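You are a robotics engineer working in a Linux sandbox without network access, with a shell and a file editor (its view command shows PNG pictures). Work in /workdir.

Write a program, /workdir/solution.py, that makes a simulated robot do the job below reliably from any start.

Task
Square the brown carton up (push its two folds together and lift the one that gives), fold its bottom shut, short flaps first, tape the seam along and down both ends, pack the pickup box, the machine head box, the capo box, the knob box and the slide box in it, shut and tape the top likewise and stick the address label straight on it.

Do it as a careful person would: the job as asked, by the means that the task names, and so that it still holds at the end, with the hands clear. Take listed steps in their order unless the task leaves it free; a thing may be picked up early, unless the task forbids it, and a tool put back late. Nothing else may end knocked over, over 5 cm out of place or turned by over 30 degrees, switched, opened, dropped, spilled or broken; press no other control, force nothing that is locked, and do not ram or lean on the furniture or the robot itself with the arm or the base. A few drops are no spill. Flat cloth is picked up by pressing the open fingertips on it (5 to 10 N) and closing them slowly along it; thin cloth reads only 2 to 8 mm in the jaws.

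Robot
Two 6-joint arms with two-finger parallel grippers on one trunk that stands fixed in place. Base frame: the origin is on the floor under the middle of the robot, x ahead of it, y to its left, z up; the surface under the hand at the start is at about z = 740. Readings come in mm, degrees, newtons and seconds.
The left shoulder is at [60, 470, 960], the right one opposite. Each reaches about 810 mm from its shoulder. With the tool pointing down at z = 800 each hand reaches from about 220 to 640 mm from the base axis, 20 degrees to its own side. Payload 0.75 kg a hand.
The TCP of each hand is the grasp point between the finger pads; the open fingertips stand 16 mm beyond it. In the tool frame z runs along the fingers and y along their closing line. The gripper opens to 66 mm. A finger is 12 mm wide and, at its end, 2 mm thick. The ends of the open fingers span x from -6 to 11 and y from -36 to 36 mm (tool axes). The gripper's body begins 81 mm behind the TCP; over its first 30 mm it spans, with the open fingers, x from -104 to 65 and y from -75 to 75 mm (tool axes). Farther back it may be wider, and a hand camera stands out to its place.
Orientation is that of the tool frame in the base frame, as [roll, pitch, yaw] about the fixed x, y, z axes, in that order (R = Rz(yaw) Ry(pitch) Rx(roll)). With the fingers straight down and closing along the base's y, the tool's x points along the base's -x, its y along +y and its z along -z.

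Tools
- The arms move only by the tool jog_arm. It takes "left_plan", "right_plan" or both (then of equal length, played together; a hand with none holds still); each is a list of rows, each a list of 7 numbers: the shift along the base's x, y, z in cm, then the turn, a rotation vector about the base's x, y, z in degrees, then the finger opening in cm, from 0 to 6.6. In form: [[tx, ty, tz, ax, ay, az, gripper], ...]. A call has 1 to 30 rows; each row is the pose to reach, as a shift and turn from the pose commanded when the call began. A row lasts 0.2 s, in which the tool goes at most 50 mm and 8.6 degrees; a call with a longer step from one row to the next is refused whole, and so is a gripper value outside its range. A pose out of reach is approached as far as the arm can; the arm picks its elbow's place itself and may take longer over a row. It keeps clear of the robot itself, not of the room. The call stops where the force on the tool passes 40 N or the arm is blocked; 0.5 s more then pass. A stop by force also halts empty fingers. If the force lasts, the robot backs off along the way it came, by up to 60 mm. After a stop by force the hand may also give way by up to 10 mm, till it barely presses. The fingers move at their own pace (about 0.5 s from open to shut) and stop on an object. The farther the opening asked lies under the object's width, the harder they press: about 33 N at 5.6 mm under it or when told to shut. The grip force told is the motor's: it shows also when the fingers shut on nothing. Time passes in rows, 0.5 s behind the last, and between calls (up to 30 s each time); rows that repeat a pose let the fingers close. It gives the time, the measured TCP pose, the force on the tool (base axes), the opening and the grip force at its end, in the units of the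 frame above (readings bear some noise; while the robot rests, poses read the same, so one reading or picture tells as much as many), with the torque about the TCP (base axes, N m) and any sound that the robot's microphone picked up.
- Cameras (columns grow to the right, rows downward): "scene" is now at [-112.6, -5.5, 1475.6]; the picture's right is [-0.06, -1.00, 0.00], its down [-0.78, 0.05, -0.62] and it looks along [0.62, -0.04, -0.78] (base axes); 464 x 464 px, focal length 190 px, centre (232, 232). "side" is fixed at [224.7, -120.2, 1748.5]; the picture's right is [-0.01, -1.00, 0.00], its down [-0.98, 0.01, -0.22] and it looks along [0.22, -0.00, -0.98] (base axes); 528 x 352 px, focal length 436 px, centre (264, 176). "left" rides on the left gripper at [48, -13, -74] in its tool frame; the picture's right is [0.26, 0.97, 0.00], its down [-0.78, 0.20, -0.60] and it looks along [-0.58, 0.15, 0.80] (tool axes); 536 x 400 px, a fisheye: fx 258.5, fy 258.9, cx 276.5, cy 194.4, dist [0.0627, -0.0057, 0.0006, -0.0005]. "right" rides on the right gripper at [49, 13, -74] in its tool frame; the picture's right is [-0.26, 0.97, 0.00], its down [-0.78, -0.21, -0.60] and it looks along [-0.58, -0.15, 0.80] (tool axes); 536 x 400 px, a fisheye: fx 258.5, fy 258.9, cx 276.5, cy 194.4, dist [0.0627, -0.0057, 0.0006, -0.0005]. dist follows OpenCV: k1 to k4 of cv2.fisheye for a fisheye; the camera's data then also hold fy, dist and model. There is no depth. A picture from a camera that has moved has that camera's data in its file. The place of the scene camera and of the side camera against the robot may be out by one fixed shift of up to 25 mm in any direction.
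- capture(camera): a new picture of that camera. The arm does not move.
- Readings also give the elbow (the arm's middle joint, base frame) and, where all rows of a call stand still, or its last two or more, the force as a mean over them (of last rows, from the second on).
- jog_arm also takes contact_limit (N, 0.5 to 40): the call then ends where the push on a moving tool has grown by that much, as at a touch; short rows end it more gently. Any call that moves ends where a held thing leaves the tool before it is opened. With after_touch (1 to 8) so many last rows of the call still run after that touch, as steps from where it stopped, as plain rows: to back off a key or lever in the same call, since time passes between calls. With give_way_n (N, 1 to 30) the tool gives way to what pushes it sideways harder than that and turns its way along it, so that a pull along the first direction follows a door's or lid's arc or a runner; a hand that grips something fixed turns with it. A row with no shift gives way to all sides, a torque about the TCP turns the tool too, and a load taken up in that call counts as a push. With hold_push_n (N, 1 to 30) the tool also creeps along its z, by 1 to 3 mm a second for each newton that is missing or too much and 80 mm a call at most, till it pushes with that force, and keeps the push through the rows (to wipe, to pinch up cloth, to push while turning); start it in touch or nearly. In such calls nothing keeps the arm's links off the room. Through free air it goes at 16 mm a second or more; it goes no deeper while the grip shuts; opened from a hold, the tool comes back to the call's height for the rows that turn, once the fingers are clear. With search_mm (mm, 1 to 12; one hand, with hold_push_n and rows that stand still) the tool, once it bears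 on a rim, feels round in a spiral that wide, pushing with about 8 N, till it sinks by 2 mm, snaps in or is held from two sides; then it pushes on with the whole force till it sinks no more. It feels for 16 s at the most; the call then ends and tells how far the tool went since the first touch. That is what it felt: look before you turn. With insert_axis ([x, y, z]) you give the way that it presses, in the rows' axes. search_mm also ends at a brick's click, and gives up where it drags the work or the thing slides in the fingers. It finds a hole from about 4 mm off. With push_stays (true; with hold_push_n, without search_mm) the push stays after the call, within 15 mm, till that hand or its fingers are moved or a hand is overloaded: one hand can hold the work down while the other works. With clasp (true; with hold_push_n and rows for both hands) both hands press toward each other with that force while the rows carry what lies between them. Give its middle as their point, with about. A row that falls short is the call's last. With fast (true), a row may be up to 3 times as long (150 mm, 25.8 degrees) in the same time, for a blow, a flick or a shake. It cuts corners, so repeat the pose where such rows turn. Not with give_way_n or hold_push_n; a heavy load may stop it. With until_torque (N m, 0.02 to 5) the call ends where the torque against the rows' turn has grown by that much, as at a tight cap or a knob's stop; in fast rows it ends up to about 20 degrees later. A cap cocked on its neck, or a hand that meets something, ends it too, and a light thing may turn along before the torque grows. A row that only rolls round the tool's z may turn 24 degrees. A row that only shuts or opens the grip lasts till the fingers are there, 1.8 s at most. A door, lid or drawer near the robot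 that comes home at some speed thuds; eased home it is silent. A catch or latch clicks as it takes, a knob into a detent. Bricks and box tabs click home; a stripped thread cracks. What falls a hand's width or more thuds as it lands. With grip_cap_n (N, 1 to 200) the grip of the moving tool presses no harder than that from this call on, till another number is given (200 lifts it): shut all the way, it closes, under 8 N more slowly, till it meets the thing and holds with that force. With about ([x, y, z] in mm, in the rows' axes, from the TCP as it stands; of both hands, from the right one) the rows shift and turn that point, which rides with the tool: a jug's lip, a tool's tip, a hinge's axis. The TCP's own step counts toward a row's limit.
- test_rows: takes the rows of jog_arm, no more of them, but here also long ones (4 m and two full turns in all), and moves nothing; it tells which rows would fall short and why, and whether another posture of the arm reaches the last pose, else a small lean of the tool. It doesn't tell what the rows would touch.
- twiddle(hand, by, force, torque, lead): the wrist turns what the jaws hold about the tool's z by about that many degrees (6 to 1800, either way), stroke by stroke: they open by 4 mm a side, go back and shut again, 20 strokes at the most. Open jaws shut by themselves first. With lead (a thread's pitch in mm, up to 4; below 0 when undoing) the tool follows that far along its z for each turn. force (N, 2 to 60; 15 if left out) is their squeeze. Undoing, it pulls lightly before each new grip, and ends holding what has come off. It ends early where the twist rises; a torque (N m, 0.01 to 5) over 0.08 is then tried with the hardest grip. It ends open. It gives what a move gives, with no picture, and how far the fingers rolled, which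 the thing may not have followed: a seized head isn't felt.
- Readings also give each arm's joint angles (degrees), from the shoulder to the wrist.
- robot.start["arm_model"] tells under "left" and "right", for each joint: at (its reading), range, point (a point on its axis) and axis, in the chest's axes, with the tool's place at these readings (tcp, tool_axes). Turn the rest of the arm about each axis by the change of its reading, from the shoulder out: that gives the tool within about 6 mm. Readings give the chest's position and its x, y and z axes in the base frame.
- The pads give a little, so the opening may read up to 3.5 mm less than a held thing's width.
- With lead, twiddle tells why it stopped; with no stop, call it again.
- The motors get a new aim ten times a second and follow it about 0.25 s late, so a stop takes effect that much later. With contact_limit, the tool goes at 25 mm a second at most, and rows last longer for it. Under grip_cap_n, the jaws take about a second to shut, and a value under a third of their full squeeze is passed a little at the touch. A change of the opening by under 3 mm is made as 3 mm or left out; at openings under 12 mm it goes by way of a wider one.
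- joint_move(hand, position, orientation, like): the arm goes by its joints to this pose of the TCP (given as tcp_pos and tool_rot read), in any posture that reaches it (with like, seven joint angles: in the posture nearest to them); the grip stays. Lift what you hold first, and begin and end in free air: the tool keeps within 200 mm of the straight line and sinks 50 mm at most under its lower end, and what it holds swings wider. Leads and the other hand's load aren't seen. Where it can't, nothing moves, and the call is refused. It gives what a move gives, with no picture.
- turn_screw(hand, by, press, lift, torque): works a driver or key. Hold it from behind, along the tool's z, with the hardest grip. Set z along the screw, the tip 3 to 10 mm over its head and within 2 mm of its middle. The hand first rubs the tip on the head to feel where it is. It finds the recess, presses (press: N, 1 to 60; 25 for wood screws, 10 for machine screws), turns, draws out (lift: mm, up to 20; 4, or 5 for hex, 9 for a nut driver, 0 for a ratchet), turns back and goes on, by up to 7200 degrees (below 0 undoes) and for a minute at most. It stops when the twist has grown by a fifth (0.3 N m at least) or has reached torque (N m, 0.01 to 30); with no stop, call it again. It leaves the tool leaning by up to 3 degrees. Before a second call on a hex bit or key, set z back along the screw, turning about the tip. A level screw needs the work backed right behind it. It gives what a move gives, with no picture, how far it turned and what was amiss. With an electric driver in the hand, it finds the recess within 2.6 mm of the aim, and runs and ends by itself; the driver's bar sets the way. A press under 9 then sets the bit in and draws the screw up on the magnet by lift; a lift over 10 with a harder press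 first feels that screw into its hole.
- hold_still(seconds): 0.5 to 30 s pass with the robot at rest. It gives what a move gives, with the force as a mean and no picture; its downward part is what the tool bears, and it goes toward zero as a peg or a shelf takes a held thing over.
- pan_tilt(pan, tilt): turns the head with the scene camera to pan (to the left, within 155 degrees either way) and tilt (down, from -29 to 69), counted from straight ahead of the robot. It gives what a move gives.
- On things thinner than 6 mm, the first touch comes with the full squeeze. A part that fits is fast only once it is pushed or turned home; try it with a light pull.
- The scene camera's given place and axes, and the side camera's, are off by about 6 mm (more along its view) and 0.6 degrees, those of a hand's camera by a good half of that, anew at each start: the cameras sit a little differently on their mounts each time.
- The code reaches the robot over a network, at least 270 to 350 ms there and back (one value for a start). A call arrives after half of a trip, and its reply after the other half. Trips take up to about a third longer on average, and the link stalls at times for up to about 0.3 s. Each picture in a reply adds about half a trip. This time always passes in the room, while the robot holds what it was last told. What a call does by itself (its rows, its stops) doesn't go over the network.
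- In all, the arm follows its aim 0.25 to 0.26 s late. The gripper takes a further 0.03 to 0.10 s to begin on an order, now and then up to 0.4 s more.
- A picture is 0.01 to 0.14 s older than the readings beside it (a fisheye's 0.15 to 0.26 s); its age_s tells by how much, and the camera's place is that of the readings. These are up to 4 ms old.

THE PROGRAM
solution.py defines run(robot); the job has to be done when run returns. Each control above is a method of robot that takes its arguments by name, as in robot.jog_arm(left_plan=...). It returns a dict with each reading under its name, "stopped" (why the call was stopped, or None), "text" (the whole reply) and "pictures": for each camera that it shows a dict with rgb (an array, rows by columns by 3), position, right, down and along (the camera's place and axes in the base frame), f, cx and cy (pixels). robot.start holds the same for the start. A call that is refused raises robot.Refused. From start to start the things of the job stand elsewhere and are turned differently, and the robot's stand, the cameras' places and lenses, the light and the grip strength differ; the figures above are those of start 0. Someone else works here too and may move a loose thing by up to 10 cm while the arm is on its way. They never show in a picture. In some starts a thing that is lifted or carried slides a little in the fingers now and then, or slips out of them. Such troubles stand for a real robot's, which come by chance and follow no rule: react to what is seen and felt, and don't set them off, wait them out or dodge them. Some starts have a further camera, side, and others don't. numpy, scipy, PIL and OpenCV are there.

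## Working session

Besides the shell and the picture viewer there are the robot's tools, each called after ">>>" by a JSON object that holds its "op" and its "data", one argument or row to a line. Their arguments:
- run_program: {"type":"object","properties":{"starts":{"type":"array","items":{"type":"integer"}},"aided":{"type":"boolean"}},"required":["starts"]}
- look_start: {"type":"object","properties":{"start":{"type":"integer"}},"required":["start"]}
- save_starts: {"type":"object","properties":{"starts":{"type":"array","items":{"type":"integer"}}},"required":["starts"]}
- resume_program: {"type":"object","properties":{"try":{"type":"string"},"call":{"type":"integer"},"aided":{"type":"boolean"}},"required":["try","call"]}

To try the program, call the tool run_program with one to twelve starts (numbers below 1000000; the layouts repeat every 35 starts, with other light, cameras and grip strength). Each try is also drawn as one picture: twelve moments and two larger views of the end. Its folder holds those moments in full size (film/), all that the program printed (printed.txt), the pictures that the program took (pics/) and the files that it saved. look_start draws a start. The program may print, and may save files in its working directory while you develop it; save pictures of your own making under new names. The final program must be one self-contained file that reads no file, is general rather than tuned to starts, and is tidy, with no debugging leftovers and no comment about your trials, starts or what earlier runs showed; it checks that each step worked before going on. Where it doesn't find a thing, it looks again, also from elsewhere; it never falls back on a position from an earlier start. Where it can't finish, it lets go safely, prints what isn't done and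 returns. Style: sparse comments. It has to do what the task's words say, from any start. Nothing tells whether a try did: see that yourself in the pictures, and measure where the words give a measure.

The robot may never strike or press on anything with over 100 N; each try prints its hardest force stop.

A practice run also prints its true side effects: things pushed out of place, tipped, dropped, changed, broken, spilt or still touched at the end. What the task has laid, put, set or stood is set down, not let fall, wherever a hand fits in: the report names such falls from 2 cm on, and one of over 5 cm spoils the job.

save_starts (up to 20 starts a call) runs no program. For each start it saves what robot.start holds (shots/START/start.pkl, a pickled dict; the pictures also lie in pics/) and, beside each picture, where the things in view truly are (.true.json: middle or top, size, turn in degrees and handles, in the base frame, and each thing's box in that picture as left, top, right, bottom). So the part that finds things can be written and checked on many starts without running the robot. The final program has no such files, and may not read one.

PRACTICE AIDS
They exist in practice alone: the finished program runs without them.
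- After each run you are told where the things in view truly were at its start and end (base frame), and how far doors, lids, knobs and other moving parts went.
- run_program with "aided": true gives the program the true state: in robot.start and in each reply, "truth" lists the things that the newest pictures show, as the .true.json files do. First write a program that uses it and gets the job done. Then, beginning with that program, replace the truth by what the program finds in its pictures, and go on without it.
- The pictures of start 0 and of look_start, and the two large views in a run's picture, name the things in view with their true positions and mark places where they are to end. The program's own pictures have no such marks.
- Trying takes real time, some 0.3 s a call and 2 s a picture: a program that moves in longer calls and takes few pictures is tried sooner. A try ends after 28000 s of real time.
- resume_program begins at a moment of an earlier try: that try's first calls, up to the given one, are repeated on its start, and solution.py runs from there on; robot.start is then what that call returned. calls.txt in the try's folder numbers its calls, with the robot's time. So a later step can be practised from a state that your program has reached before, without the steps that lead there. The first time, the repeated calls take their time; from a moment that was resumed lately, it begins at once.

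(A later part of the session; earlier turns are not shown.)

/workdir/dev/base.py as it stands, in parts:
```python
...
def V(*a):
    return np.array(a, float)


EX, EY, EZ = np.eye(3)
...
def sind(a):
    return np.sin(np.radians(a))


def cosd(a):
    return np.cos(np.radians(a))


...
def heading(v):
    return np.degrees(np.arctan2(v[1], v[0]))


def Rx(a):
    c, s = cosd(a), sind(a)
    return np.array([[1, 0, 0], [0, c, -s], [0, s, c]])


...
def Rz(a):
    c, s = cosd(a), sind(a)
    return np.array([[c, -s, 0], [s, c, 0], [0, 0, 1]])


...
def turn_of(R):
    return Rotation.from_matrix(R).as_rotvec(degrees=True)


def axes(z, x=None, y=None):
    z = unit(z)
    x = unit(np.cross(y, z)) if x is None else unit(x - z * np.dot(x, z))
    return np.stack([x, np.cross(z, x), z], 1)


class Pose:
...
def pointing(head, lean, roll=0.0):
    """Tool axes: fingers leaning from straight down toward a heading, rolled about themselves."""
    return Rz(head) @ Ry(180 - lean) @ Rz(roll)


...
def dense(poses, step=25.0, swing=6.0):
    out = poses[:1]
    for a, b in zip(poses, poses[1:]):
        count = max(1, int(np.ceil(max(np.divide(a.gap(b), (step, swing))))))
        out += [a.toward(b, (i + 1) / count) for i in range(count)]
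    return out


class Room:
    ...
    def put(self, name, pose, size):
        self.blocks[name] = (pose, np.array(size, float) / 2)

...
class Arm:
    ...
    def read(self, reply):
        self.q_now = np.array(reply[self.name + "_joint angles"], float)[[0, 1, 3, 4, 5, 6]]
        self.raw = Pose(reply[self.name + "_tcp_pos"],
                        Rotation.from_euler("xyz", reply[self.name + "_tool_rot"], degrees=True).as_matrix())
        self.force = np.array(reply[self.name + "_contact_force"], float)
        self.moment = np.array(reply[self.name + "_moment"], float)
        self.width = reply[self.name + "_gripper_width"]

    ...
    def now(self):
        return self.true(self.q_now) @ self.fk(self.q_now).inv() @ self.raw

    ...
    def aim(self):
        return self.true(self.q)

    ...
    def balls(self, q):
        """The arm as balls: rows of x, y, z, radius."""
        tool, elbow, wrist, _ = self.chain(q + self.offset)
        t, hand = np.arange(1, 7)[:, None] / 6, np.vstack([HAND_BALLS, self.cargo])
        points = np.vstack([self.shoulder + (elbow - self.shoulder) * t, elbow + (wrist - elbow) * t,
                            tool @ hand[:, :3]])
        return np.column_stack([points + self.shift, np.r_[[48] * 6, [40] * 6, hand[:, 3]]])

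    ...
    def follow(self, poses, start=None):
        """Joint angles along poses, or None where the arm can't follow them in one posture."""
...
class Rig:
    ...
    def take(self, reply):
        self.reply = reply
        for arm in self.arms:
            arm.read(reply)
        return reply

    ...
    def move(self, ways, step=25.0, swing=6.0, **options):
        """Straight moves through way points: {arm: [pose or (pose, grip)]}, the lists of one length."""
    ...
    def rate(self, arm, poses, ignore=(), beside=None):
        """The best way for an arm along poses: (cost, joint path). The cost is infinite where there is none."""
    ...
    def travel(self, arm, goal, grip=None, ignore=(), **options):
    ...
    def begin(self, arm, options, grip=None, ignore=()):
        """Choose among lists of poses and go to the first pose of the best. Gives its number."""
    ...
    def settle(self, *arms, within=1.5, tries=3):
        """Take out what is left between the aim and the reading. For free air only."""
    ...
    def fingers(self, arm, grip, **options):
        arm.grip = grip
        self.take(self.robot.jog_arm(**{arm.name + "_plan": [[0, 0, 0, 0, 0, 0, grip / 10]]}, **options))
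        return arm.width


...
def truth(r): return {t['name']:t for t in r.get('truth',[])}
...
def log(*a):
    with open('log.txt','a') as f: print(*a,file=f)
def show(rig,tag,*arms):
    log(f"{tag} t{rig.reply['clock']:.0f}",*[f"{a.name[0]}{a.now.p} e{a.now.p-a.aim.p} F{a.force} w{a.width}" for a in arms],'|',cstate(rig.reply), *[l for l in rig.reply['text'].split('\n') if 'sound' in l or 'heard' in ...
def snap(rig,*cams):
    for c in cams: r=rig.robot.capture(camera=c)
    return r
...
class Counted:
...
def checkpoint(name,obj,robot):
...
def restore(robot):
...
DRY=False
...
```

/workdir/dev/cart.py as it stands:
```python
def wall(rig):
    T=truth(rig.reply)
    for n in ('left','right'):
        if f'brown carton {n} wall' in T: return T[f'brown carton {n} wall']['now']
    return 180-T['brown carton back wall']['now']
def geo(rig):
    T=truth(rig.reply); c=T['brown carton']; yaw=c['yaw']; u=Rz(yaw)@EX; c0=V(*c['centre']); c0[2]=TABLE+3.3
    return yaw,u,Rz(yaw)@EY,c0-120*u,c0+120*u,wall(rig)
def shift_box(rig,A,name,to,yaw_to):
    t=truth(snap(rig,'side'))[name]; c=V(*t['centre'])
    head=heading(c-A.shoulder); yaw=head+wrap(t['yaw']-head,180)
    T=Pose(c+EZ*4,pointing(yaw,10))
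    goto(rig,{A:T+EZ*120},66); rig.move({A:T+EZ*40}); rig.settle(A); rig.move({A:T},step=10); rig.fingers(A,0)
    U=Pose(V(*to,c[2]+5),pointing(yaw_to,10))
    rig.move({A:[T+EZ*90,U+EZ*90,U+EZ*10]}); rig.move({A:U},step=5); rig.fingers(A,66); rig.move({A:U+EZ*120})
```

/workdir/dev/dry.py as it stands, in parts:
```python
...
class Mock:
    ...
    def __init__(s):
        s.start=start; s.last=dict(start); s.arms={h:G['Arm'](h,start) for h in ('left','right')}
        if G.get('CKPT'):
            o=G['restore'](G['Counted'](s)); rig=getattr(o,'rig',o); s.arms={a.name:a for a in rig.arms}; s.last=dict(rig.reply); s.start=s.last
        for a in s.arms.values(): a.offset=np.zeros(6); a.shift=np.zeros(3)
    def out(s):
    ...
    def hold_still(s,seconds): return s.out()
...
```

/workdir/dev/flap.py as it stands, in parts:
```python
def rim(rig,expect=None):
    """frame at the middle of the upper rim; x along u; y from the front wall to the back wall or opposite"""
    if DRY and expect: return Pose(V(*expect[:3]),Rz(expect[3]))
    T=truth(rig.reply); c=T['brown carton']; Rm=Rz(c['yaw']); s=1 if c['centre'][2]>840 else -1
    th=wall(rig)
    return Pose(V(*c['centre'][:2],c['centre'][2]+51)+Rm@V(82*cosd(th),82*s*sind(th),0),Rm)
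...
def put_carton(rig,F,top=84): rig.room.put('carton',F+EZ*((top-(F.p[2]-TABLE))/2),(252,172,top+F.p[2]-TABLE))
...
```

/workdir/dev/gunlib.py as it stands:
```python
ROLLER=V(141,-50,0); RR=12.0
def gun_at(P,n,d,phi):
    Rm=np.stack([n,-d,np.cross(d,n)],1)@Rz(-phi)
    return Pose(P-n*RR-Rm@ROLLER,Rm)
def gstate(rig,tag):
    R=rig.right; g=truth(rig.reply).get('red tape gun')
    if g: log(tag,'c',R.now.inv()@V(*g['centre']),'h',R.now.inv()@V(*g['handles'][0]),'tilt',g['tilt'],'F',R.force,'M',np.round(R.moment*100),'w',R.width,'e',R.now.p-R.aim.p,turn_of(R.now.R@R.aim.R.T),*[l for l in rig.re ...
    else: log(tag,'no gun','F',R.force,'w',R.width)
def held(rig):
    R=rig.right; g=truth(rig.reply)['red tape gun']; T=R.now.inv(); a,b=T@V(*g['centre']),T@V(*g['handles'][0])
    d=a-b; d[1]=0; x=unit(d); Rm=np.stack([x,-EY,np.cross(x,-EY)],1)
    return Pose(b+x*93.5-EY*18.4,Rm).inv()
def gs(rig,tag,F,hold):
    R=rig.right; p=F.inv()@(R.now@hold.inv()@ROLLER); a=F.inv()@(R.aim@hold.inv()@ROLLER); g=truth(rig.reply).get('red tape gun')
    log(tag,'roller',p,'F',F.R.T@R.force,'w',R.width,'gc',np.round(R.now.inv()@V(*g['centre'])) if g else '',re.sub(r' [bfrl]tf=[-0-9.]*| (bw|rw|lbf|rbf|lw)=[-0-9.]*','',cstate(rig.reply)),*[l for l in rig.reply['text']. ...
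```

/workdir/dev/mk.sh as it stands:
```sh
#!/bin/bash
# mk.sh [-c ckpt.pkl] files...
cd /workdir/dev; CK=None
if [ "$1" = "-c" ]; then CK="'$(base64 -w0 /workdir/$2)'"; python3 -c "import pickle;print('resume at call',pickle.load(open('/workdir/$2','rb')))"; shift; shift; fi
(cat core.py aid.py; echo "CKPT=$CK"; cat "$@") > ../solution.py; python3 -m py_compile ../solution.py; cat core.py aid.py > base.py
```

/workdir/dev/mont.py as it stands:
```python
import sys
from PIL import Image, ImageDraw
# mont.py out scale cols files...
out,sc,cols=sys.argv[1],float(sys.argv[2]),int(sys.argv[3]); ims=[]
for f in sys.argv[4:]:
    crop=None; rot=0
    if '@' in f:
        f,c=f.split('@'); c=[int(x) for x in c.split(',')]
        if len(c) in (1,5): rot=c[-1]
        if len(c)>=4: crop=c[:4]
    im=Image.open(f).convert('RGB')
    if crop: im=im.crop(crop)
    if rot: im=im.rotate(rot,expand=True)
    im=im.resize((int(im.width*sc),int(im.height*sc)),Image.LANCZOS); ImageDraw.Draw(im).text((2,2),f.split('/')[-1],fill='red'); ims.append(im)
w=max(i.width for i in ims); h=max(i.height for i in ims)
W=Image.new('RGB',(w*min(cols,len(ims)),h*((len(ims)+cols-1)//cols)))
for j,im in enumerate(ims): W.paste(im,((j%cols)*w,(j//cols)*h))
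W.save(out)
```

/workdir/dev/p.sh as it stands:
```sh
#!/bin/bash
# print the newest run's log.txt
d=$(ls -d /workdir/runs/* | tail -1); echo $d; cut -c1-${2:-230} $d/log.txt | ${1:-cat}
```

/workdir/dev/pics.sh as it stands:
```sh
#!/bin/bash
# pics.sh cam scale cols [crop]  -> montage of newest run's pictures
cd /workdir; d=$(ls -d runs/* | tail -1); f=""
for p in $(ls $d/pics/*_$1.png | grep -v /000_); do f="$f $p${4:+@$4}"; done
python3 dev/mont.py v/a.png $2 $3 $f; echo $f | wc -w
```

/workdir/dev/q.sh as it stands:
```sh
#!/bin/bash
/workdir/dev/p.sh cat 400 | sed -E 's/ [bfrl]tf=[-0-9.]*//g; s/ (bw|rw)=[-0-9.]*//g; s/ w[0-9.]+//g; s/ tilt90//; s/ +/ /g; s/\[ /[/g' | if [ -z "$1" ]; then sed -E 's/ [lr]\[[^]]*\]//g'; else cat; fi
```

View /workdir/v/a.png

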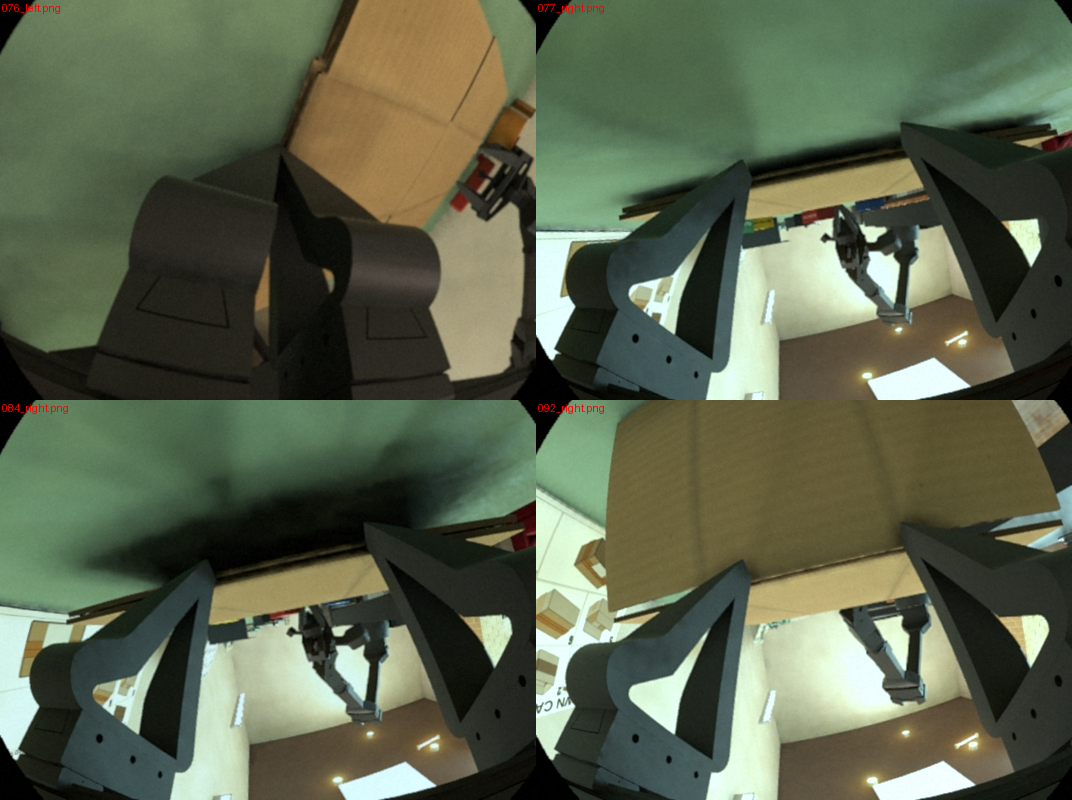

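```bash
cd /workdir/dev; cat > f1.py <<'E'
def heard(rig): return [l[7:] for l in rig.reply['text'].split('\n') if 'heard' in l]
def clasp_turn(rig,K,K2,lift,ig=('carton',)):
    """K, K2: frames at the point between the hands, x from the left hand to the right"""
    L,R=rig.arms; roll=turn_of((Rz(-heading(K2.R[:,0]))@K2.R)@(Rz(-heading(K.R[:,0]))@K.R).T)[0]
    yaw,yaw2=heading(K.R[:,0]),heading(K2.R[:,0])
    def frame(t,z): return Pose(V(*(K.p+(K2.p-K.p)*t)[:2],z),Rz(yaw+(yaw2-yaw)*t)@Rx(roll*t))
    frames=[frame(0,K.p[2]+4),frame(0.1,K.p[2]+0.7*(lift-K.p[2]))]+[frame(t,lift) for t in (0.3,0.5,0.7)]+[frame(0.9,K2.p[2]+0.7*(lift-K2.p[2])),frame(1,K2.p[2]+12)]
    end=frame(1,K2.p[2]-3); w=Rx(-roll/2)@EZ
    def rel(arm,off,e,ro):
        z=EX*arm.side*cosd(e)-w*sind(e); Rm=axes(z,x=-w)@Rz(ro)
        return Pose(-EX*arm.side*(124+off+3*sind(e))-z*16,Rm)
    keys=[(e,ro) for e in (35,42,28,50) for ro in (0,180)]; got={}
    for arm in rig.arms:
        opts=[[frame(0,K.p[2])@rel(arm,30,*k)+EZ*80,frame(0,K.p[2])@rel(arm,30,*k)]+[f@rel(arm,0,*k) for f in frames]+[end@rel(arm,0,*k),end@rel(arm,30,*k),end@rel(arm,30,*k)+EZ*80] for k in keys]
        log(arm.name,[round(rig.rate(arm,o,ig)[0],1) for o in opts])
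        got[arm]=keys[rig.begin(arm,opts,50,ig)]
    both=lambda fs,off: {arm:[f@rel(arm,off,*got[arm]) for f in fs] for arm in rig.arms}
    rig.move(both([frame(0,K.p[2])],18)); rig.settle(L,R)
    rig.move(both([frame(0,K.p[2])],-16),step=6); show(rig,'squeezed',L,R); snap(rig,'scene')
    rig.move(both(frames[:4],-16),step=12,swing=4); show(rig,'half',L,R); snap(rig,'scene')
    rig.move(both(frames[4:],-16),step=12,swing=4); show(rig,'turned',L,R)
    rig.move(both([end],-16),step=4); show(rig,'down',L,R)
    rig.move(both([end],30),step=8); show(rig,'free',L,R); snap(rig,'scene')
    rig.move({arm:arm.aim+EZ*80 for arm in rig.arms})
E
cat > e34.py <<'E'
def run(robot):
    robot=Counted(robot); rig=restore(robot); L,R=rig.arms
    F,hold=rig.keep; u=F.R[:,0]; ig=('carton',)
    at=lambda x,z,phi: gun_at(F@V(x,0,z-12),-EZ,-u,phi)@hold
    def go(*pts,step=5):
        for x,z,phi in pts:
            rig.move({R:at(x,z,phi)},step=step,swing=2.5); gs(rig,f'x{x} z{z} p{phi}',F,hold)
    T=lambda p,Rm: F@Pose(np.asarray(p,float)-Rm[:,2]*16,Rm)
    go((138,-48,12),(112,-48,12),(112,-20,12),(112,0,12),(116,12,12),(112,18,12),(100,7,12),(10,6,12))
    far=[(-40,6,0),(-100,6,-20),(-124,6,-30),(-140,4,-30),(-138,-6,-30),(-114,-12,-30),(-114,-50,-30),(-150,-50,-30),(-170,0,-20),(-170,70,0)]
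    path=R.follow(dense([R.aim]+[at(*p) for p in far]))
    beside=np.vstack([R.balls(q) for q in path[::3]])
    rig.move({L:L.aim+EZ*40},step=8); gs(rig,'left up',F,hold)
    keys=[(x,h,l,ro) for x in (-60,-30,-90,0) for h in (-50,-35,-65,-80) for l in (45,55) for ro in (0,90,-90)]
    opts=[[T((x,62,40),pointing(h,l,ro)),T((x,62,-14),pointing(h,l,ro))] for x,h,l,ro in keys]
    rated=[rig.rate(L,o,ig,beside) for o in opts]; k=int(np.argmin([r[0] for r in rated])); log(keys[k],rated[k][0],sum(r[0]<1e9 for r in rated))
    rig.travel(L,rated[k][1][0],0); rig.settle(L); rig.move({L:opts[k][1]},step=6); show(rig,'anchor',L); snap(rig,'scene','left')
    checkpoint('anchor',rig,robot)
    go(*far[:6]); snap(rig,'scene','left')
    go(*far[6:7]); snap(rig,'scene','left','right')
    go(*far[7:],step=8)
    rig.move({L:L.aim+EZ*70},step=10)
    G=Pose((584,-495,769),Rz(7)); snap(rig,'right'); hold=hold if DRY else held(rig); P=G@hold
    rig.begin(R,[[P+EZ*120,P]]); rig.move({R:P+EZ*25}); rig.settle(R); rig.move({R:P+-EZ*2},step=4); gstate(rig,'down'); R.load=0; rig.fingers(R,55); R.cargo=np.zeros((0,4))
    rig.move({R:P+EZ*100}); rig.room.put('gun',G,(306,124,58))
    T_=truth(snap(rig,'side','right')); log(T_.get('red tape gun')); snap(rig,'scene','left'); rig.take(robot.hold_still(seconds=0.5))
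    checkpoint('taped',rig,robot)
    F=rim(rig,(380,-159,922,-47)); log(F.p,heading(F.R[:,0])); put_carton(rig,F,8)
    K=F+-EZ*62; K2=Pose((395,-170,824),Rz(-70)@Rx(-90))
    clasp_turn(rig,K,K2,740+168)
    checkpoint('side',rig,robot)
    K2=Pose((395,-170,824),Rz(-70)); rig.room.put('carton',K2+-K2.R[:,1]*30,(250,190,170))
    clasp_turn(rig,K2,Pose((385,-190,740+66),Rz(-50)@Rx(-90)),740+128)
    snap(rig,'side','scene'); show(rig,'end')
    checkpoint('upright',rig,robot)
E
./mk.sh -c runs/042_start20/ck_gun.pkl cart.py flap.py gunlib.py f1.py e34.py && python3 dry.py && grep -v "^x\|^CHECK" /tmp/dry/log.txt | cut -c1-150
```

```text
resume at call 203Traceback (most recent call last):
  File "/workdir/dev/dry.py", line 48, in <module>
    m=Mock(); M['run'](m); print('dry ok, clock',round(m.last['clock']))
              ~~~~~~~~^^^
  File "/workdir/solution.py", line 724, in run
    rig.begin(R,[[P+EZ*120,P]]); rig.move({R:P+EZ*25}); rig.settle(R); rig.move({R:P+-EZ*2},step=4); gstate(rig,'down'); R.load=0; rig.fingers(R,55); R.cargo=np.zeros((0,4))
    ~~~~~~~~~^^^^^^^^^^^^^^^^^^
  File "/workdir/solution.py", line 430, in begin
    raise Trouble(f"the {arm.name} arm can't work at {np.round(options[0][-1].p)}")
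<run_path>.Trouble: the right arm can't work at [ 531. -520.  770.]
```

```bash
cd /workdir/dev; sed -i "s/rig.begin(R,\[\[P+EZ\*120,P\]\])/rig.begin(R,[[P+EZ*120,P]],None,('table',))/" e34.py; ./mk.sh -c runs/042_start20/ck_gun.pkl cart.py flap.py gunlib.py f1.py e34.py && python3 dry.py && grep -E "^left \[|^right \[|^\(" /tmp/dry/log.txt | sed 's/np.float64//g' | cut -c1-150
```

```text
resume at call 203
arms close 10 left [370.6 -54.1 858. ]
arms close 14 right [ 452.7 -278.6  856.6]
arms close 5 left [372.8 -54.5 842.3]Traceback (most recent call last):
  File "/workdir/dev/dry.py", line 48, in <module>
    m=Mock(); M['run'](m); print('dry ok, clock',round(m.last['clock']))
              ~~~~~~~~^^^
  File "/workdir/solution.py", line 733, in run
    clasp_turn(rig,K2,Pose((385,-190,740+66),Rz(-50)@Rx(-90)),740+128)
    ~~~~~~~~~~^^^^^^^^^^^^^^^^^^^^^^^^^^^^^^^^^^^^^^^^^^^^^^^^^^^^^^^^
  File "/workdir/solution.py", line 692, in clasp_turn
    got[arm]=keys[rig.begin(arm,opts,50,ig)]
                  ~~~~~~~~~^^^^^^^^^^^^^^^^
  File "/workdir/solution.py", line 430, in begin
    raise Trouble(f"the {arm.name} arm can't work at {np.round(options[0][-1].p)}")
<run_path>.Trouble: the right arm can't work at [ 498. -315.  889.]
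```

```bash
cd /workdir/dev; python3 - <<'E'
s=open('f1.py').read()
s=s.replace("; w=Rx(-roll/2)@EZ","").replace("def rel(arm,off,e,ro):\n","def rel(arm,off,e,b,ro):\n        w=Rx(b-roll/2)@EZ\n").replace("keys=[(e,ro) for e in (35,42,28,50) for ro in (0,180)]","keys=[(e,b,ro) for b in (0,15,-15,28,-28) for e in (35,45) for ro in (0,180)]")
open('f1.py','w').write(s)
s=open('dry.py').read()
s=s.replace("for a in s.arms.values(): a.offset","for a in s.arms.values(): a.cargo=np.zeros((0,4)); a.offset")
open('dry.py','w').write(s)
E
./mk.sh -c runs/042_start20/ck_gun.pkl cart.py flap.py gunlib.py f1.py e34.py && python3 dry.py && grep -E "^left \[|^right \[|^\(" /tmp/dry/log.txt | sed 's/np.float64//g; s/[()]//g' | cut -c1-150
```

```text
resume at call 203
dry ok, clock 558
-60, -50, 55, 90 2.31973462106977 18
left [inf, inf, 18.8, inf, inf, inf, inf, inf, inf, inf, 17.3, inf, inf, inf, inf, inf, inf, inf, 23.6, inf]
right [inf, 26.2, inf, 8.8, inf, 21.0, inf, 1.0, inf, inf, inf, inf, 14.1, 19.9, 11.7, 1.2, inf, inf, inf, inf]
left [19.9, inf, 15.7, inf, 21.2, inf, inf, inf, 22.1, inf, 16.4, inf, inf, inf, inf, inf, 35.4, inf, inf, inf]
right [inf, inf, inf, inf, inf, inf, inf, inf, inf, inf, inf, inf, inf, inf, inf, 21.9, inf, inf, inf, inf]
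```

>>> {"op": "resume_program", "data": {
  "try": "runs/042_start20",
  "call": 203,
  "aided": true
}}

```text
start 20: the program ran to its end; ended at 555 s after 79 calls; force stops 0; side effects: none; picture: runs/050_start20/film.png
truly, at the start (base frame, mm): brown carton middle [449.0, -114.0, 742.0], turned -72.0 degrees; pickup box middle [465.0, 287.0, 759.0], turned 102.0 degrees; brown carton inside top [407.0, -128.0, 823.0], turned -72.0 degrees; machine head box middle [428.0, 164.0, 756.0], turned 68.0 degrees; capo box middle [327.0, 122.0, 753.0], turned 124.0 degrees; knob box middle [588.0, 58.0, 754.0], turned -26.0 degrees; slide box middle [621.0, -58.0, 756.0], turned -55.0 degrees; address label middle [580.0, 274.0, 815.0], turned -99.0 degrees; brown carton left bottom flap middle [353.0, -104.0, 748.0], turned to 0.0 degrees (shut 90.0, open 0.0); brown carton front bottom flap middle [362.0, -143.0, 742.0], turned to 0.0 degrees (shut 90.0, open 0.0); brown carton left wall middle [436.0, -76.0, 748.0], turned to 2.0 degrees (shut 90.0, open 0.0); brown carton back bottom flap middle [413.0, -295.0, 751.0], turned to 0.0 degrees (shut 90.0, open 0.0); brown carton back wall middle [499.0, -266.0, 751.0], turned to 178.0 degrees (shut 90.0, open 0.0); brown carton left top flap middle [519.0, -49.0, 748.0], turned to 0.0 degrees (shut 90.0, open 0.0); brown carton front top flap middle [536.0, -86.0, 742.0], turned to 0.0 degrees (shut 90.0, open 0.0); brown carton back top flap middle [586.0, -237.0, 751.0], turned to 0.0 degrees (shut 90.0, open 0.0)
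truly, at the end (base frame, mm): brown carton middle [446.0, -102.0, 905.0], turned -21.0 degrees; pickup box middle [465.0, 287.0, 759.0], turned 102.0 degrees; brown carton inside top [462.0, -60.0, 824.0], turned -21.0 degrees; machine head box middle [428.0, 164.0, 756.0], turned 68.0 degrees; capo box middle [327.0, 122.0, 753.0], turned 124.0 degrees; knob box middle [599.0, 59.0, 754.0], turned -21.0 degrees; slide box middle [622.0, -59.0, 756.0], turned -55.0 degrees; address label middle [580.0, 274.0, 815.0], turned -99.0 degrees; brown carton left wall middle [335.0, -58.0, 823.0], turned to 87.6 degrees (shut 90.0, open 0.0); brown carton left top flap middle [304.0, -140.0, 823.0], turned to 1.4 degrees (shut 90.0, open 0.0); brown carton right top flap middle [525.0, -226.0, 823.0], turned to 8.0 degrees (shut 90.0, open 0.0); brown carton left bottom flap middle [390.0, -30.0, 825.0], turned to 89.8 degrees (shut 90.0, open 0.0); brown carton front top flap middle [412.0, -187.0, 905.0], turned to -0.2 degrees (shut 90.0, open 0.0); brown carton front bottom flap middle [464.0, -55.0, 865.0], turned to 90.1 degrees (shut 90.0, open 0.0); brown carton right wall middle [562.0, -147.0, 823.0], turned to 87.6 degrees (shut 90.0, open 0.0); brown carton back top flap middle [419.0, -189.0, 743.0], turned to 1.2 degrees (shut 90.0, open 0.0)
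truly, parts that move: brown carton left bottom flap turns from 90 (shut) to 0 (open) degrees: 0 at the start, 0 to 90 on the way, 89.8 at the end; brown carton front bottom flap turns from 90 (shut) to 0 (open) degrees: 0 at the start, 0 to 90.3 on the way, 90.1 at the end; brown carton left wall turns from 90 (shut) to 0 (open) degrees: 2 at the start, 2 to 87.6 on the way, 87.6 at the end; brown carton back bottom flap turns from 90 (shut) to 0 (open) degrees: 0 at the start, 0 to 90.3 on the way, 90.2 at the end; brown carton back wall turns from 90 (shut) to 0 (open) degrees: 178 at the start, 92.4 to 178 on the way, 92.4 at the end; brown carton left top flap turns from 90 (shut) to 0 (open) degrees: 0 at the start, 0 to 3.9 on the way, 1.4 at the end; brown carton front top flap turns from 90 (shut) to 0 (open) degrees: 0 at the start, -0.2 to 1 on the way, -0.2 at the end; brown carton back top flap turns from 90 (shut) to 0 (open) degrees: 0 at the start, -0.9 to 1.7 on the way, 1.2 at the end
```

```bash
cd /workdir; dev/q.sh | grep -v "^left \[\|^right \[" | cut -c1-170; dev/pics.sh scene 2.2 4 170,130,350,300
```

```text
/workdir/runs/050_start20
x138 z-48 p12 roller [139.9 -1.3 -50.1] F [3.2 3.9 -2.8] w 21.7 gc [33. -17. 44.] C[292, -209, 872] yaw-61 bbf=90 fbf=89.4 
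x112 z-48 p12 roller [127.9 -1.9 -50.5] F [6.8 3.1 -3.5] w 21.8 gc [33. -19. 45.] C[287, -206, 873] yaw-61 tilt89 bbf=90 fbf=88.5 
x112 z-20 p12 roller [124.7 -3.4 -22.5] F [4.8 0.8 -6.7] w 21.8 gc [33. -19. 45.] C[287, -206, 873] yaw-61 tilt89 bbf=90 fbf=88.5 heard: rip
x112 z0 p12 roller [123.9 -3.5 -3.5] F [3.9 1.4 -6.9] w 21.8 gc [33. -19. 45.] C[287, -206, 873] yaw-61 tilt89 bbf=90 fbf=88.5 
x116 z12 p12 roller [122.6 -2.4 11.8] F [0.1 -4.5 -6.5] w 21.9 gc [33. -19. 44.] C[287, -206, 873] yaw-61 tilt89 bbf=90 fbf=88.5 
x112 z18 p12 roller [120. -1.4 16.7] F [2.3 0.9 -5.6] w 21.9 gc [34. -19. 45.] C[287, -206, 873] yaw-61 tilt89 bbf=90 fbf=88.5 
x100 z7 p12 roller [121.2 4. 13.6] F [9. 3.3 5.2] w 21.8 gc [33. -20. 44.] C[289, -207, 872] yaw-61 tilt89 bbf=90 fbf=88.5 heard: rip
x10 z6 p12 roller [33.5 5.4 11.6] F [8.9 1.7 3.7] w 23.0 gc [33. -22. 44.] C[254, -137, 871] yaw-62 bbf=90.1 fbf=88.9 
left up roller [11.7 2.6 13.9] F [0.8 0.6 -1.7] w 21.8 gc [34. -19. 46.] C[233, -106, 869] yaw-63 tilt88 bbf=89.7 fbf=88.9 
(-60, -50, 55, 90) 2.31973462106977 18
anchor t419 e[2.3 -1.1 15.9] F[1.3 2.4 13.8] | C[234, -104, 872] yaw-64 bbf=89.6 fbf=88.8 lbf=89.7 rbf=89.7 
CHECKPOINT anchor 220
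x-40 z6 p0 roller [-1.6 5.6 9.2] F [12.5 -3.4 -1. ] w 22.8 gc [35. -22. 45.] C[234, -104, 871] yaw-64 bbf=90 fbf=88.7 
x-100 z6 p-20 roller [-94.5 5.9 15.4] F [4.4 -2.6 0.4] w 21.7 gc [35. -17. 45.] C[234, -104, 871] yaw-64 bbf=90.3 fbf=90.3 heard: rip, rip
x-124 z6 p-30 roller [-117.7 4.1 15.4] F [5.8 -3.7 -0.7] w 21.7 gc [36. -18. 45.] C[234, -104, 871] yaw-64 bbf=90.3 fbf=90.3 heard: rip
x-140 z4 p-30 roller [-133.3 4.9 15.5] F [6. -4.1 -0.2] w 21.7 gc [36. -17. 45.] C[234, -104, 871] yaw-64 bbf=90.3 fbf=90.3 heard: rip
x-138 z-6 p-30 roller [-133.6 5.6 15.7] F [-6.5 3.5 9.1] w 21.7 gc [37. -17. 45.] C[234, -104, 871] yaw-64 bbf=90.3 fbf=90.3 
x-114 z-12 p-30 roller [-111.8 8. 15.7] F [-5.6 2.1 14.1] w 21.7 gc [36. -16. 45.] C[234, -104, 871] yaw-64 bbf=90.3 fbf=90.3 heard: rip
x-114 z-50 p-30 roller [-99.7 24.3 2.2] F [-4.6 0.2 28.6] w 24.2 gc [34. -24. 40.] C[234, -104, 871] yaw-64 bbf=90.3 fbf=90.3 heard: rip
x-150 z-50 p-30 roller [-124.8 20.6 -12.6] F [6.5 0.3 15.9] w 28.9 gc [32. -29. 37.] C[232, -105, 871] yaw-64 bbf=90.3 fbf=90.3 heard: rip
x-170 z0 p-20 roller [-171.7 2.4 10.5] F [-0.7 1.5 -1.9] w 21.8 gc [44. -16. 33.] C[232, -105, 871] yaw-64 bbf=90.3 fbf=90.3 heard: snap
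x-170 z70 p0 roller [-170.3 -0.7 67.3] F [-4. 5.8 -0.2] w 21.7 gc [44. -17. 34.] C[233, -105, 872] yaw-64 bbf=90.3 fbf=90.3 
down c [44.3 -15.8 33.6] h [-32.5 0.5 -19.7] tilt 0 F [-3.6 1.5 1.3] M [-2. -6. 8.] w 21.7 e [-0.2 -2.1 1.7] [0.2 0.2 -0.4]
{'name': 'red tape gun', 'centre': [585.0, -501.0, 769.0], 'size': [307.0, 125.0, 58.0], 'yaw': 6.0, 'tilt': 0, 'foot_top_z': [740.0, 798.0], 'handles': [[494.0, -528.0, 
CHECKPOINT taped 251
[308.1 -71.2 922. ] -64.0
squeezed t504 e[-3.2 8.7 -12.5] F[-9.7 21.9 1.7] e[18.9 -17. -4. ] F[10.3 -17. -2.4] | C[235, -111, 872] yaw-62 bbf=90.3 fbf=90.3 lbf=90 lw=87.6 rbf=90 
half t508 e[-3.4 7.1 -10.4] F[-12.5 25.3 2.1] e[13.9 -20.8 -3.9] F[5.2 -21.8 -0.7] | C[270, -159, 875] yaw-66 bbf=90.2 fbf=90.2 lbf=89.9 lw=87.6 rbf=89.9 
turned t513 e[0.1 8.1 -8.5] F[-10.1 22.2 2.7] e[8.1 -24.1 -3.3] F[0.9 -19.6 1.1] | C[308, -206, 874] yaw-70 lbf=89.9 lw=87.6 rbf=89.9 
down t514 e[1.5 7.6 -8.2] F[-9.4 21. 4.1] e[9.7 -24.2 -3.9] F[6.6 -18. 0.5] | C[308, -207, 874] yaw-70 lbf=89.9 lw=87.6 rbf=89.9 
free t516 e[-0.2 -0.7 0.9] F[3.7 -2.5 -3.4] e[-0.7 -0.2 -1.2] F[-5.4 -0.5 1.4] | C[306, -202, 871] yaw-68 lbf=89.9 lw=87.6 rbf=89.9 
CHECKPOINT side 264
squeezed t541 e[2.3 9.2 -9.2] F[-7.4 18.9 3.3] e[14.8 -18.2 2.3] F[8. -16.1 -3.2] | C[305, -202, 874] yaw-70 lbf=89.9 lw=87.6 rbf=89.9 
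half t545 e[-6.1 5.9 -17.9] F[-8.8 11.6 -5.1] e[11. -16.5 0.7] F[3.1 -12.1 0.9] | C[285, -234, 929] yaw-58 tilt96 lbf=89.9 lw=87.6 rbf=89.9 
turned t549 e[-11.8 2.2 -10.9] F[-5.1 5.8 0.5] e[8.6 -16.3 -0.2] F[-1.3 -7.8 1.9] | C[410, -160, 949] yaw-43 tilt166 lbf=89.9 lw=87.6 rbf=89.9 
down t550 e[-1.5 1.6 -1.7] F[-5.2 10.3 3.6] e[4.7 -5.2 1.9] F[-2.6 -4.7 5. ] | C[442, -130, 930] yaw-25 tilt166 lbf=89.9 lw=87.6 
free t552 e[-1.1 -0.9 -0.3] F[3. -4.5 -3. ] e[-0.6 0.1 -0.6] F[-6.6 -1.6 1.3] | C[446, -102, 905] yaw-21 tilt180 lbf=89.8 lw=87.6 
end t554 | C[446, -102, 905] yaw-21 tilt180 fbf=90.1 lbf=89.8 lw=87.6 
CHECKPOINT upright 282
11
```

View /workdir/v/a.png

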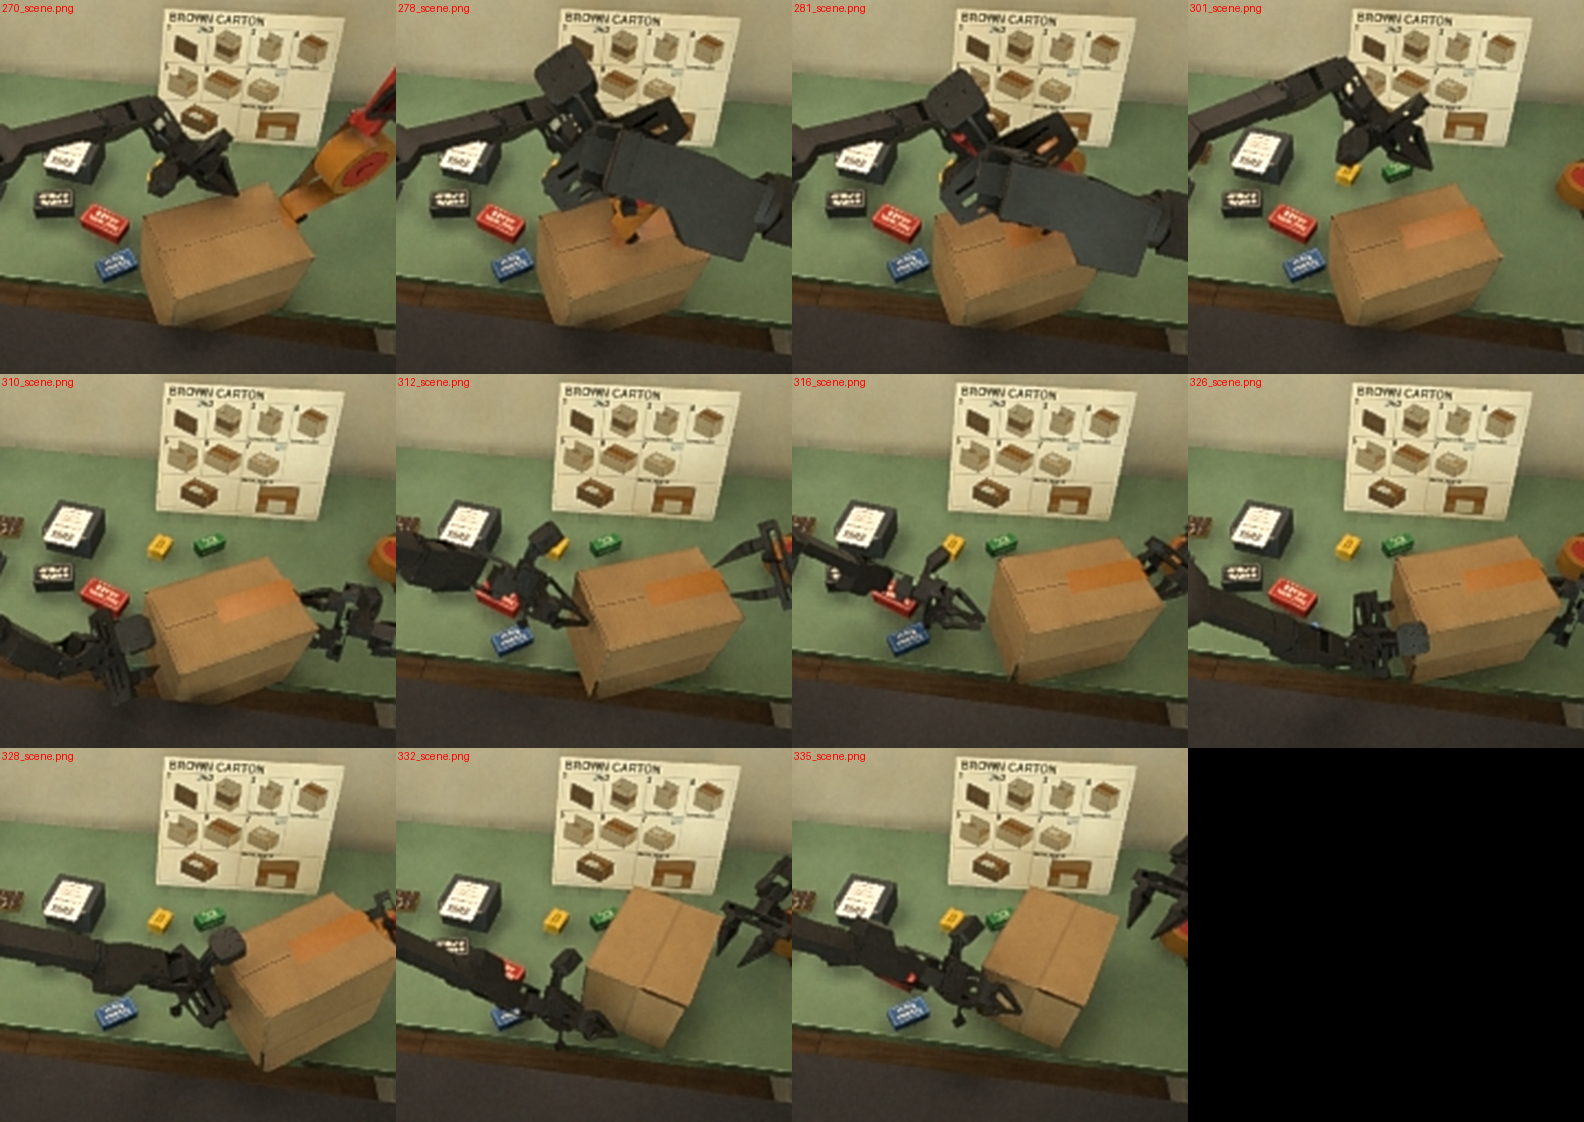

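```bash
cd /workdir; dev/q.sh 1 | grep -E "^(squeezed|half|turned|down t)" | cut -c1-170; sed -n '254,264p' runs/050_start20/calls.txt | cut -c1-200; python3 dev/mont.py v/a.png 1.0 3 runs/050_start20/pics/27*_left.png runs/050_start20/pics/28*_left.png runs/050_start20/pics/28*_right.png;  ls runs/050_start20/pics/ | grep png | tr '\n' ' '
```

```text
squeezed t504 l[248.6 46.7 856.3] e[-3.2 8.7 -12.5] F[-9.7 21.9 1.7] r[370.5 -202. 859.3] e[18.9 -17. -4. ] F[10.3 -17. -2.4] | C[235, -111, 872] yaw-62 bbf=90.3 fbf=90.3
half t508 l[304.2 1.3 905.7] e[-3.4 7.1 -10.4] F[-12.5 25.3 2.1] r[408. -255.2 914.1] e[13.9 -20.8 -3.9] F[5.2 -21.8 -0.7] | C[270, -159, 875] yaw-66 bbf=90.2 fbf=90.2 lb
turned t513 l[361.3 -43.4 830.2] e[0.1 8.1 -8.5] F[-10.1 22.2 2.7] r[447.7 -307. 843.5] e[8.1 -24.1 -3.3] F[0.9 -19.6 1.1] | C[308, -206, 874] yaw-70 lbf=89.9 lw=87.6 rbf
down t514 l[362.7 -44. 815.5] e[1.5 7.6 -8.2] F[-9.4 21. 4.1] r[449.3 -307.2 827.9] e[9.7 -24.2 -3.9] F[6.6 -18. 0.5] | C[308, -207, 874] yaw-70 lbf=89.9 lw=87.6 rbf=89.9
squeezed t541 l[348.2 -49.4 822.8] e[2.3 9.2 -9.2] F[-7.4 18.9 3.3] r[441.1 -306. 829.6] e[14.8 -18.2 2.3] F[8. -16.1 -3.2] | C[305, -202, 874] yaw-70 lbf=89.9 lw=87.6 rb
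half t545 l[323.2 -68.9 861.4] e[-6.1 5.9 -17.9] F[-8.8 11.6 -5.1] r[457.1 -304.3 878.7] e[11. -16.5 0.7] F[3.1 -12.1 0.9] | C[285, -234, 929] yaw-58 tilt96 lbf=89.9 lw=8
turned t549 l[301.3 -89.7 815.1] e[-11.8 2.2 -10.9] F[-5.1 5.8 0.5] r[474.2 -297.2 828.6] e[8.6 -16.3 -0.2] F[-1.3 -7.8 1.9] | C[410, -160, 949] yaw-43 tilt166 lbf=89.9 l
down t550 l[311.5 -90.3 809.3] e[-1.5 1.6 -1.7] F[-5.2 10.3 3.6] r[470.3 -286.1 815.7] e[4.7 -5.2 1.9] F[-2.6 -4.7 5. ] | C[442, -130, 930] yaw-25 tilt166 lbf=89.9 lw=87.
254 500.9 s jog_arm
255 502.5 s jog_arm
256 504.5 s jog_arm
257 504.8 s capture
258 508.5 s jog_arm
259 508.8 s capture
260 512.8 s jog_arm
261 514.4 s jog_arm
262 516.4 s jog_arm
263 516.7 s capture
264 518.4 s jog_arm
253_right.png 270_scene.png 271_left.png 278_scene.png 279_left.png 281_scene.png 282_left.png 283_right.png 288_right.png 299_side.png 300_right.png 301_scene.png 302_left.png 310_scene.png 312_scene.png 316_scene.png 326_scene.png 328_scene.png 332_scene.png 334_side.png 335_scene.png 
```

View /workdir/v/a.png

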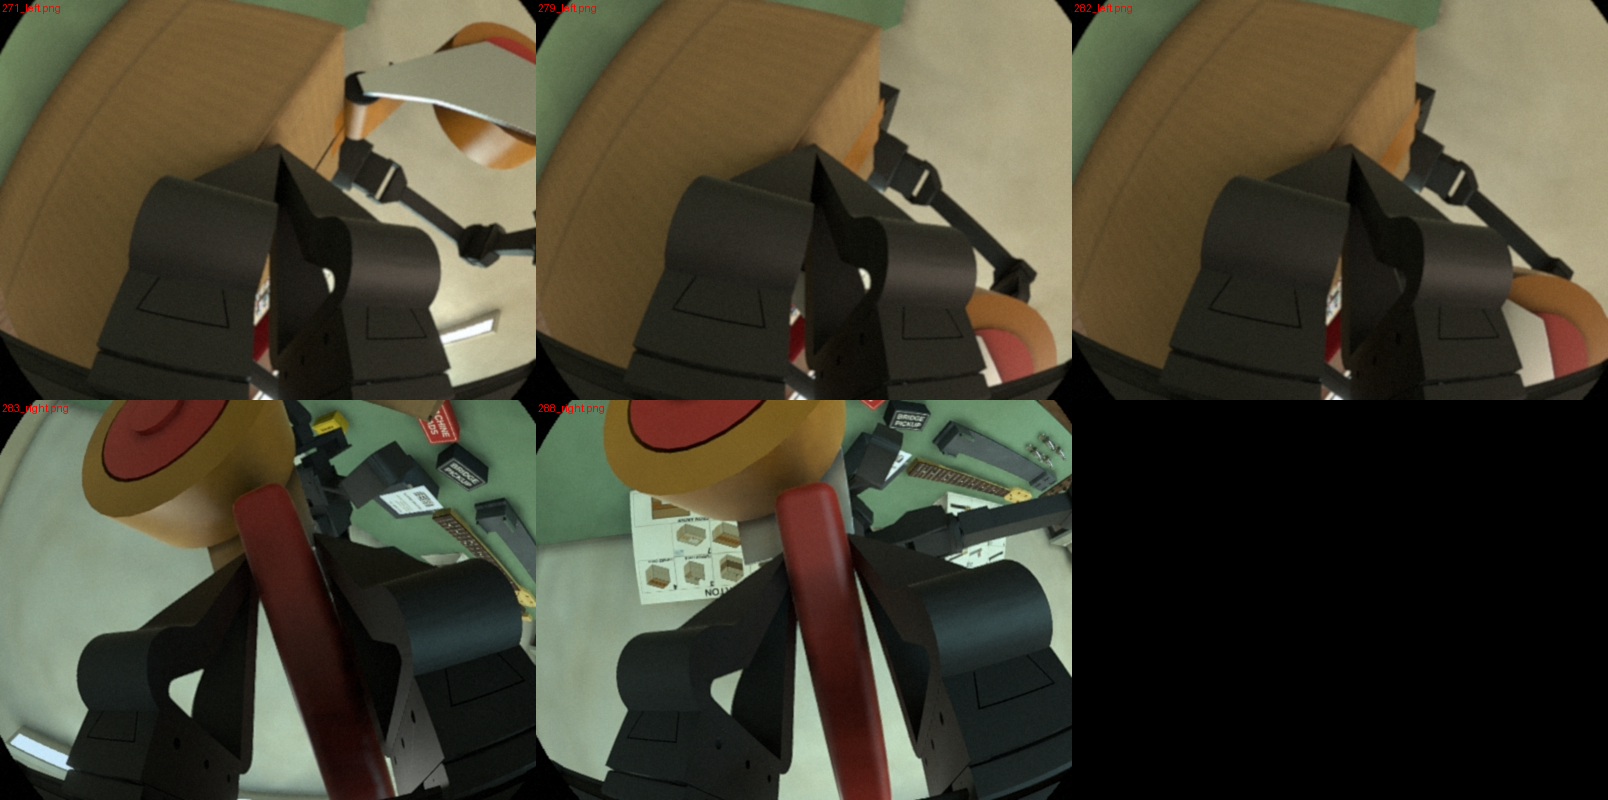

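```bash
cd /workdir/dev; cat > e35.py <<'E'
def run(robot):
    robot=Counted(robot); rig=restore(robot); L,R=rig.arms; ig=('carton',)
    def rel(arm,off,e,b):
        w=Rx(b)@EZ; z=EX*arm.side*cosd(e)-w*sind(e); Rm=axes(z,x=-w)
        return Pose(-EX*arm.side*(124+off+3*sind(e))-z*16,Rm)
    first=True
    for e,w in ((40,50),(40,0),(22,50)):
        F=rim(rig,(308,-71,922,-64)); put_carton(rig,F,8); K=F+-EZ*50
        if first:
            for arm in rig.arms: rig.begin(arm,[[K@rel(arm,30,e,0)+EZ*60,K@rel(arm,30,e,0),K@rel(arm,0,e,0)]],w,ig)
        first=False
        both=lambda f,off: {arm:(f@rel(arm,off,e,0),w) for arm in rig.arms}
        def sh(t): show(rig,t,L,R); log('     tilt',truth(rig.reply)['brown carton']['tilt'],'M',np.round(L.moment@K.R,2)*100,np.round(R.moment@K.R,2)*100,'rot',turn_of(L.now.R@L.aim.R.T)@K.R,turn_of(R.now.R@R.aim.R.T)@K.R)
        log('TRY',e,w); rig.move(both(K,18)); rig.settle(L,R)
        rig.move(both(K,-14),step=6); sh('squeezed')
        rig.move(both(K+EZ*40,-14),step=8); sh('lifted')
        rig.take(robot.hold_still(seconds=4)); sh('waited')
        rig.move(both((K+EZ*40)@Pose((0,0,0),Rx(-20)),-14),step=8,swing=4); sh('rolled')
        rig.move(both(K+EZ*40,-14),step=8,swing=4)
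        rig.move(both(K,-14),step=8); rig.move(both(K,25),step=8); snap(rig,'scene')
E
./mk.sh -c runs/050_start20/ck_taped.pkl cart.py flap.py gunlib.py f1.py e35.py && python3 dry.py
```

```text
resume at call 251Traceback (most recent call last):
  File "/workdir/dev/dry.py", line 48, in <module>
    m=Mock(); M['run'](m); print('dry ok, clock',round(m.last['clock']))
              ~~~~~~~~^^^
  File "/workdir/solution.py", line 711, in run
    for arm in rig.arms: rig.begin(arm,[[K@rel(arm,30,e,0)+EZ*60,K@rel(arm,30,e,0),K@rel(arm,0,e,0)]],w,ig)
                         ~~~~~~~~~^^^^^^^^^^^^^^^^^^^^^^^^^^^^^^^^^^^^^^^^^^^^^^^^^^^^^^^^^^^^^^^^^^^^^^^^^
  File "/workdir/solution.py", line 430, in begin
    raise Trouble(f"the {arm.name} arm can't work at {np.round(options[0][-1].p)}")
<run_path>.Trouble: the left arm can't work at [247.  53. 882.]
```

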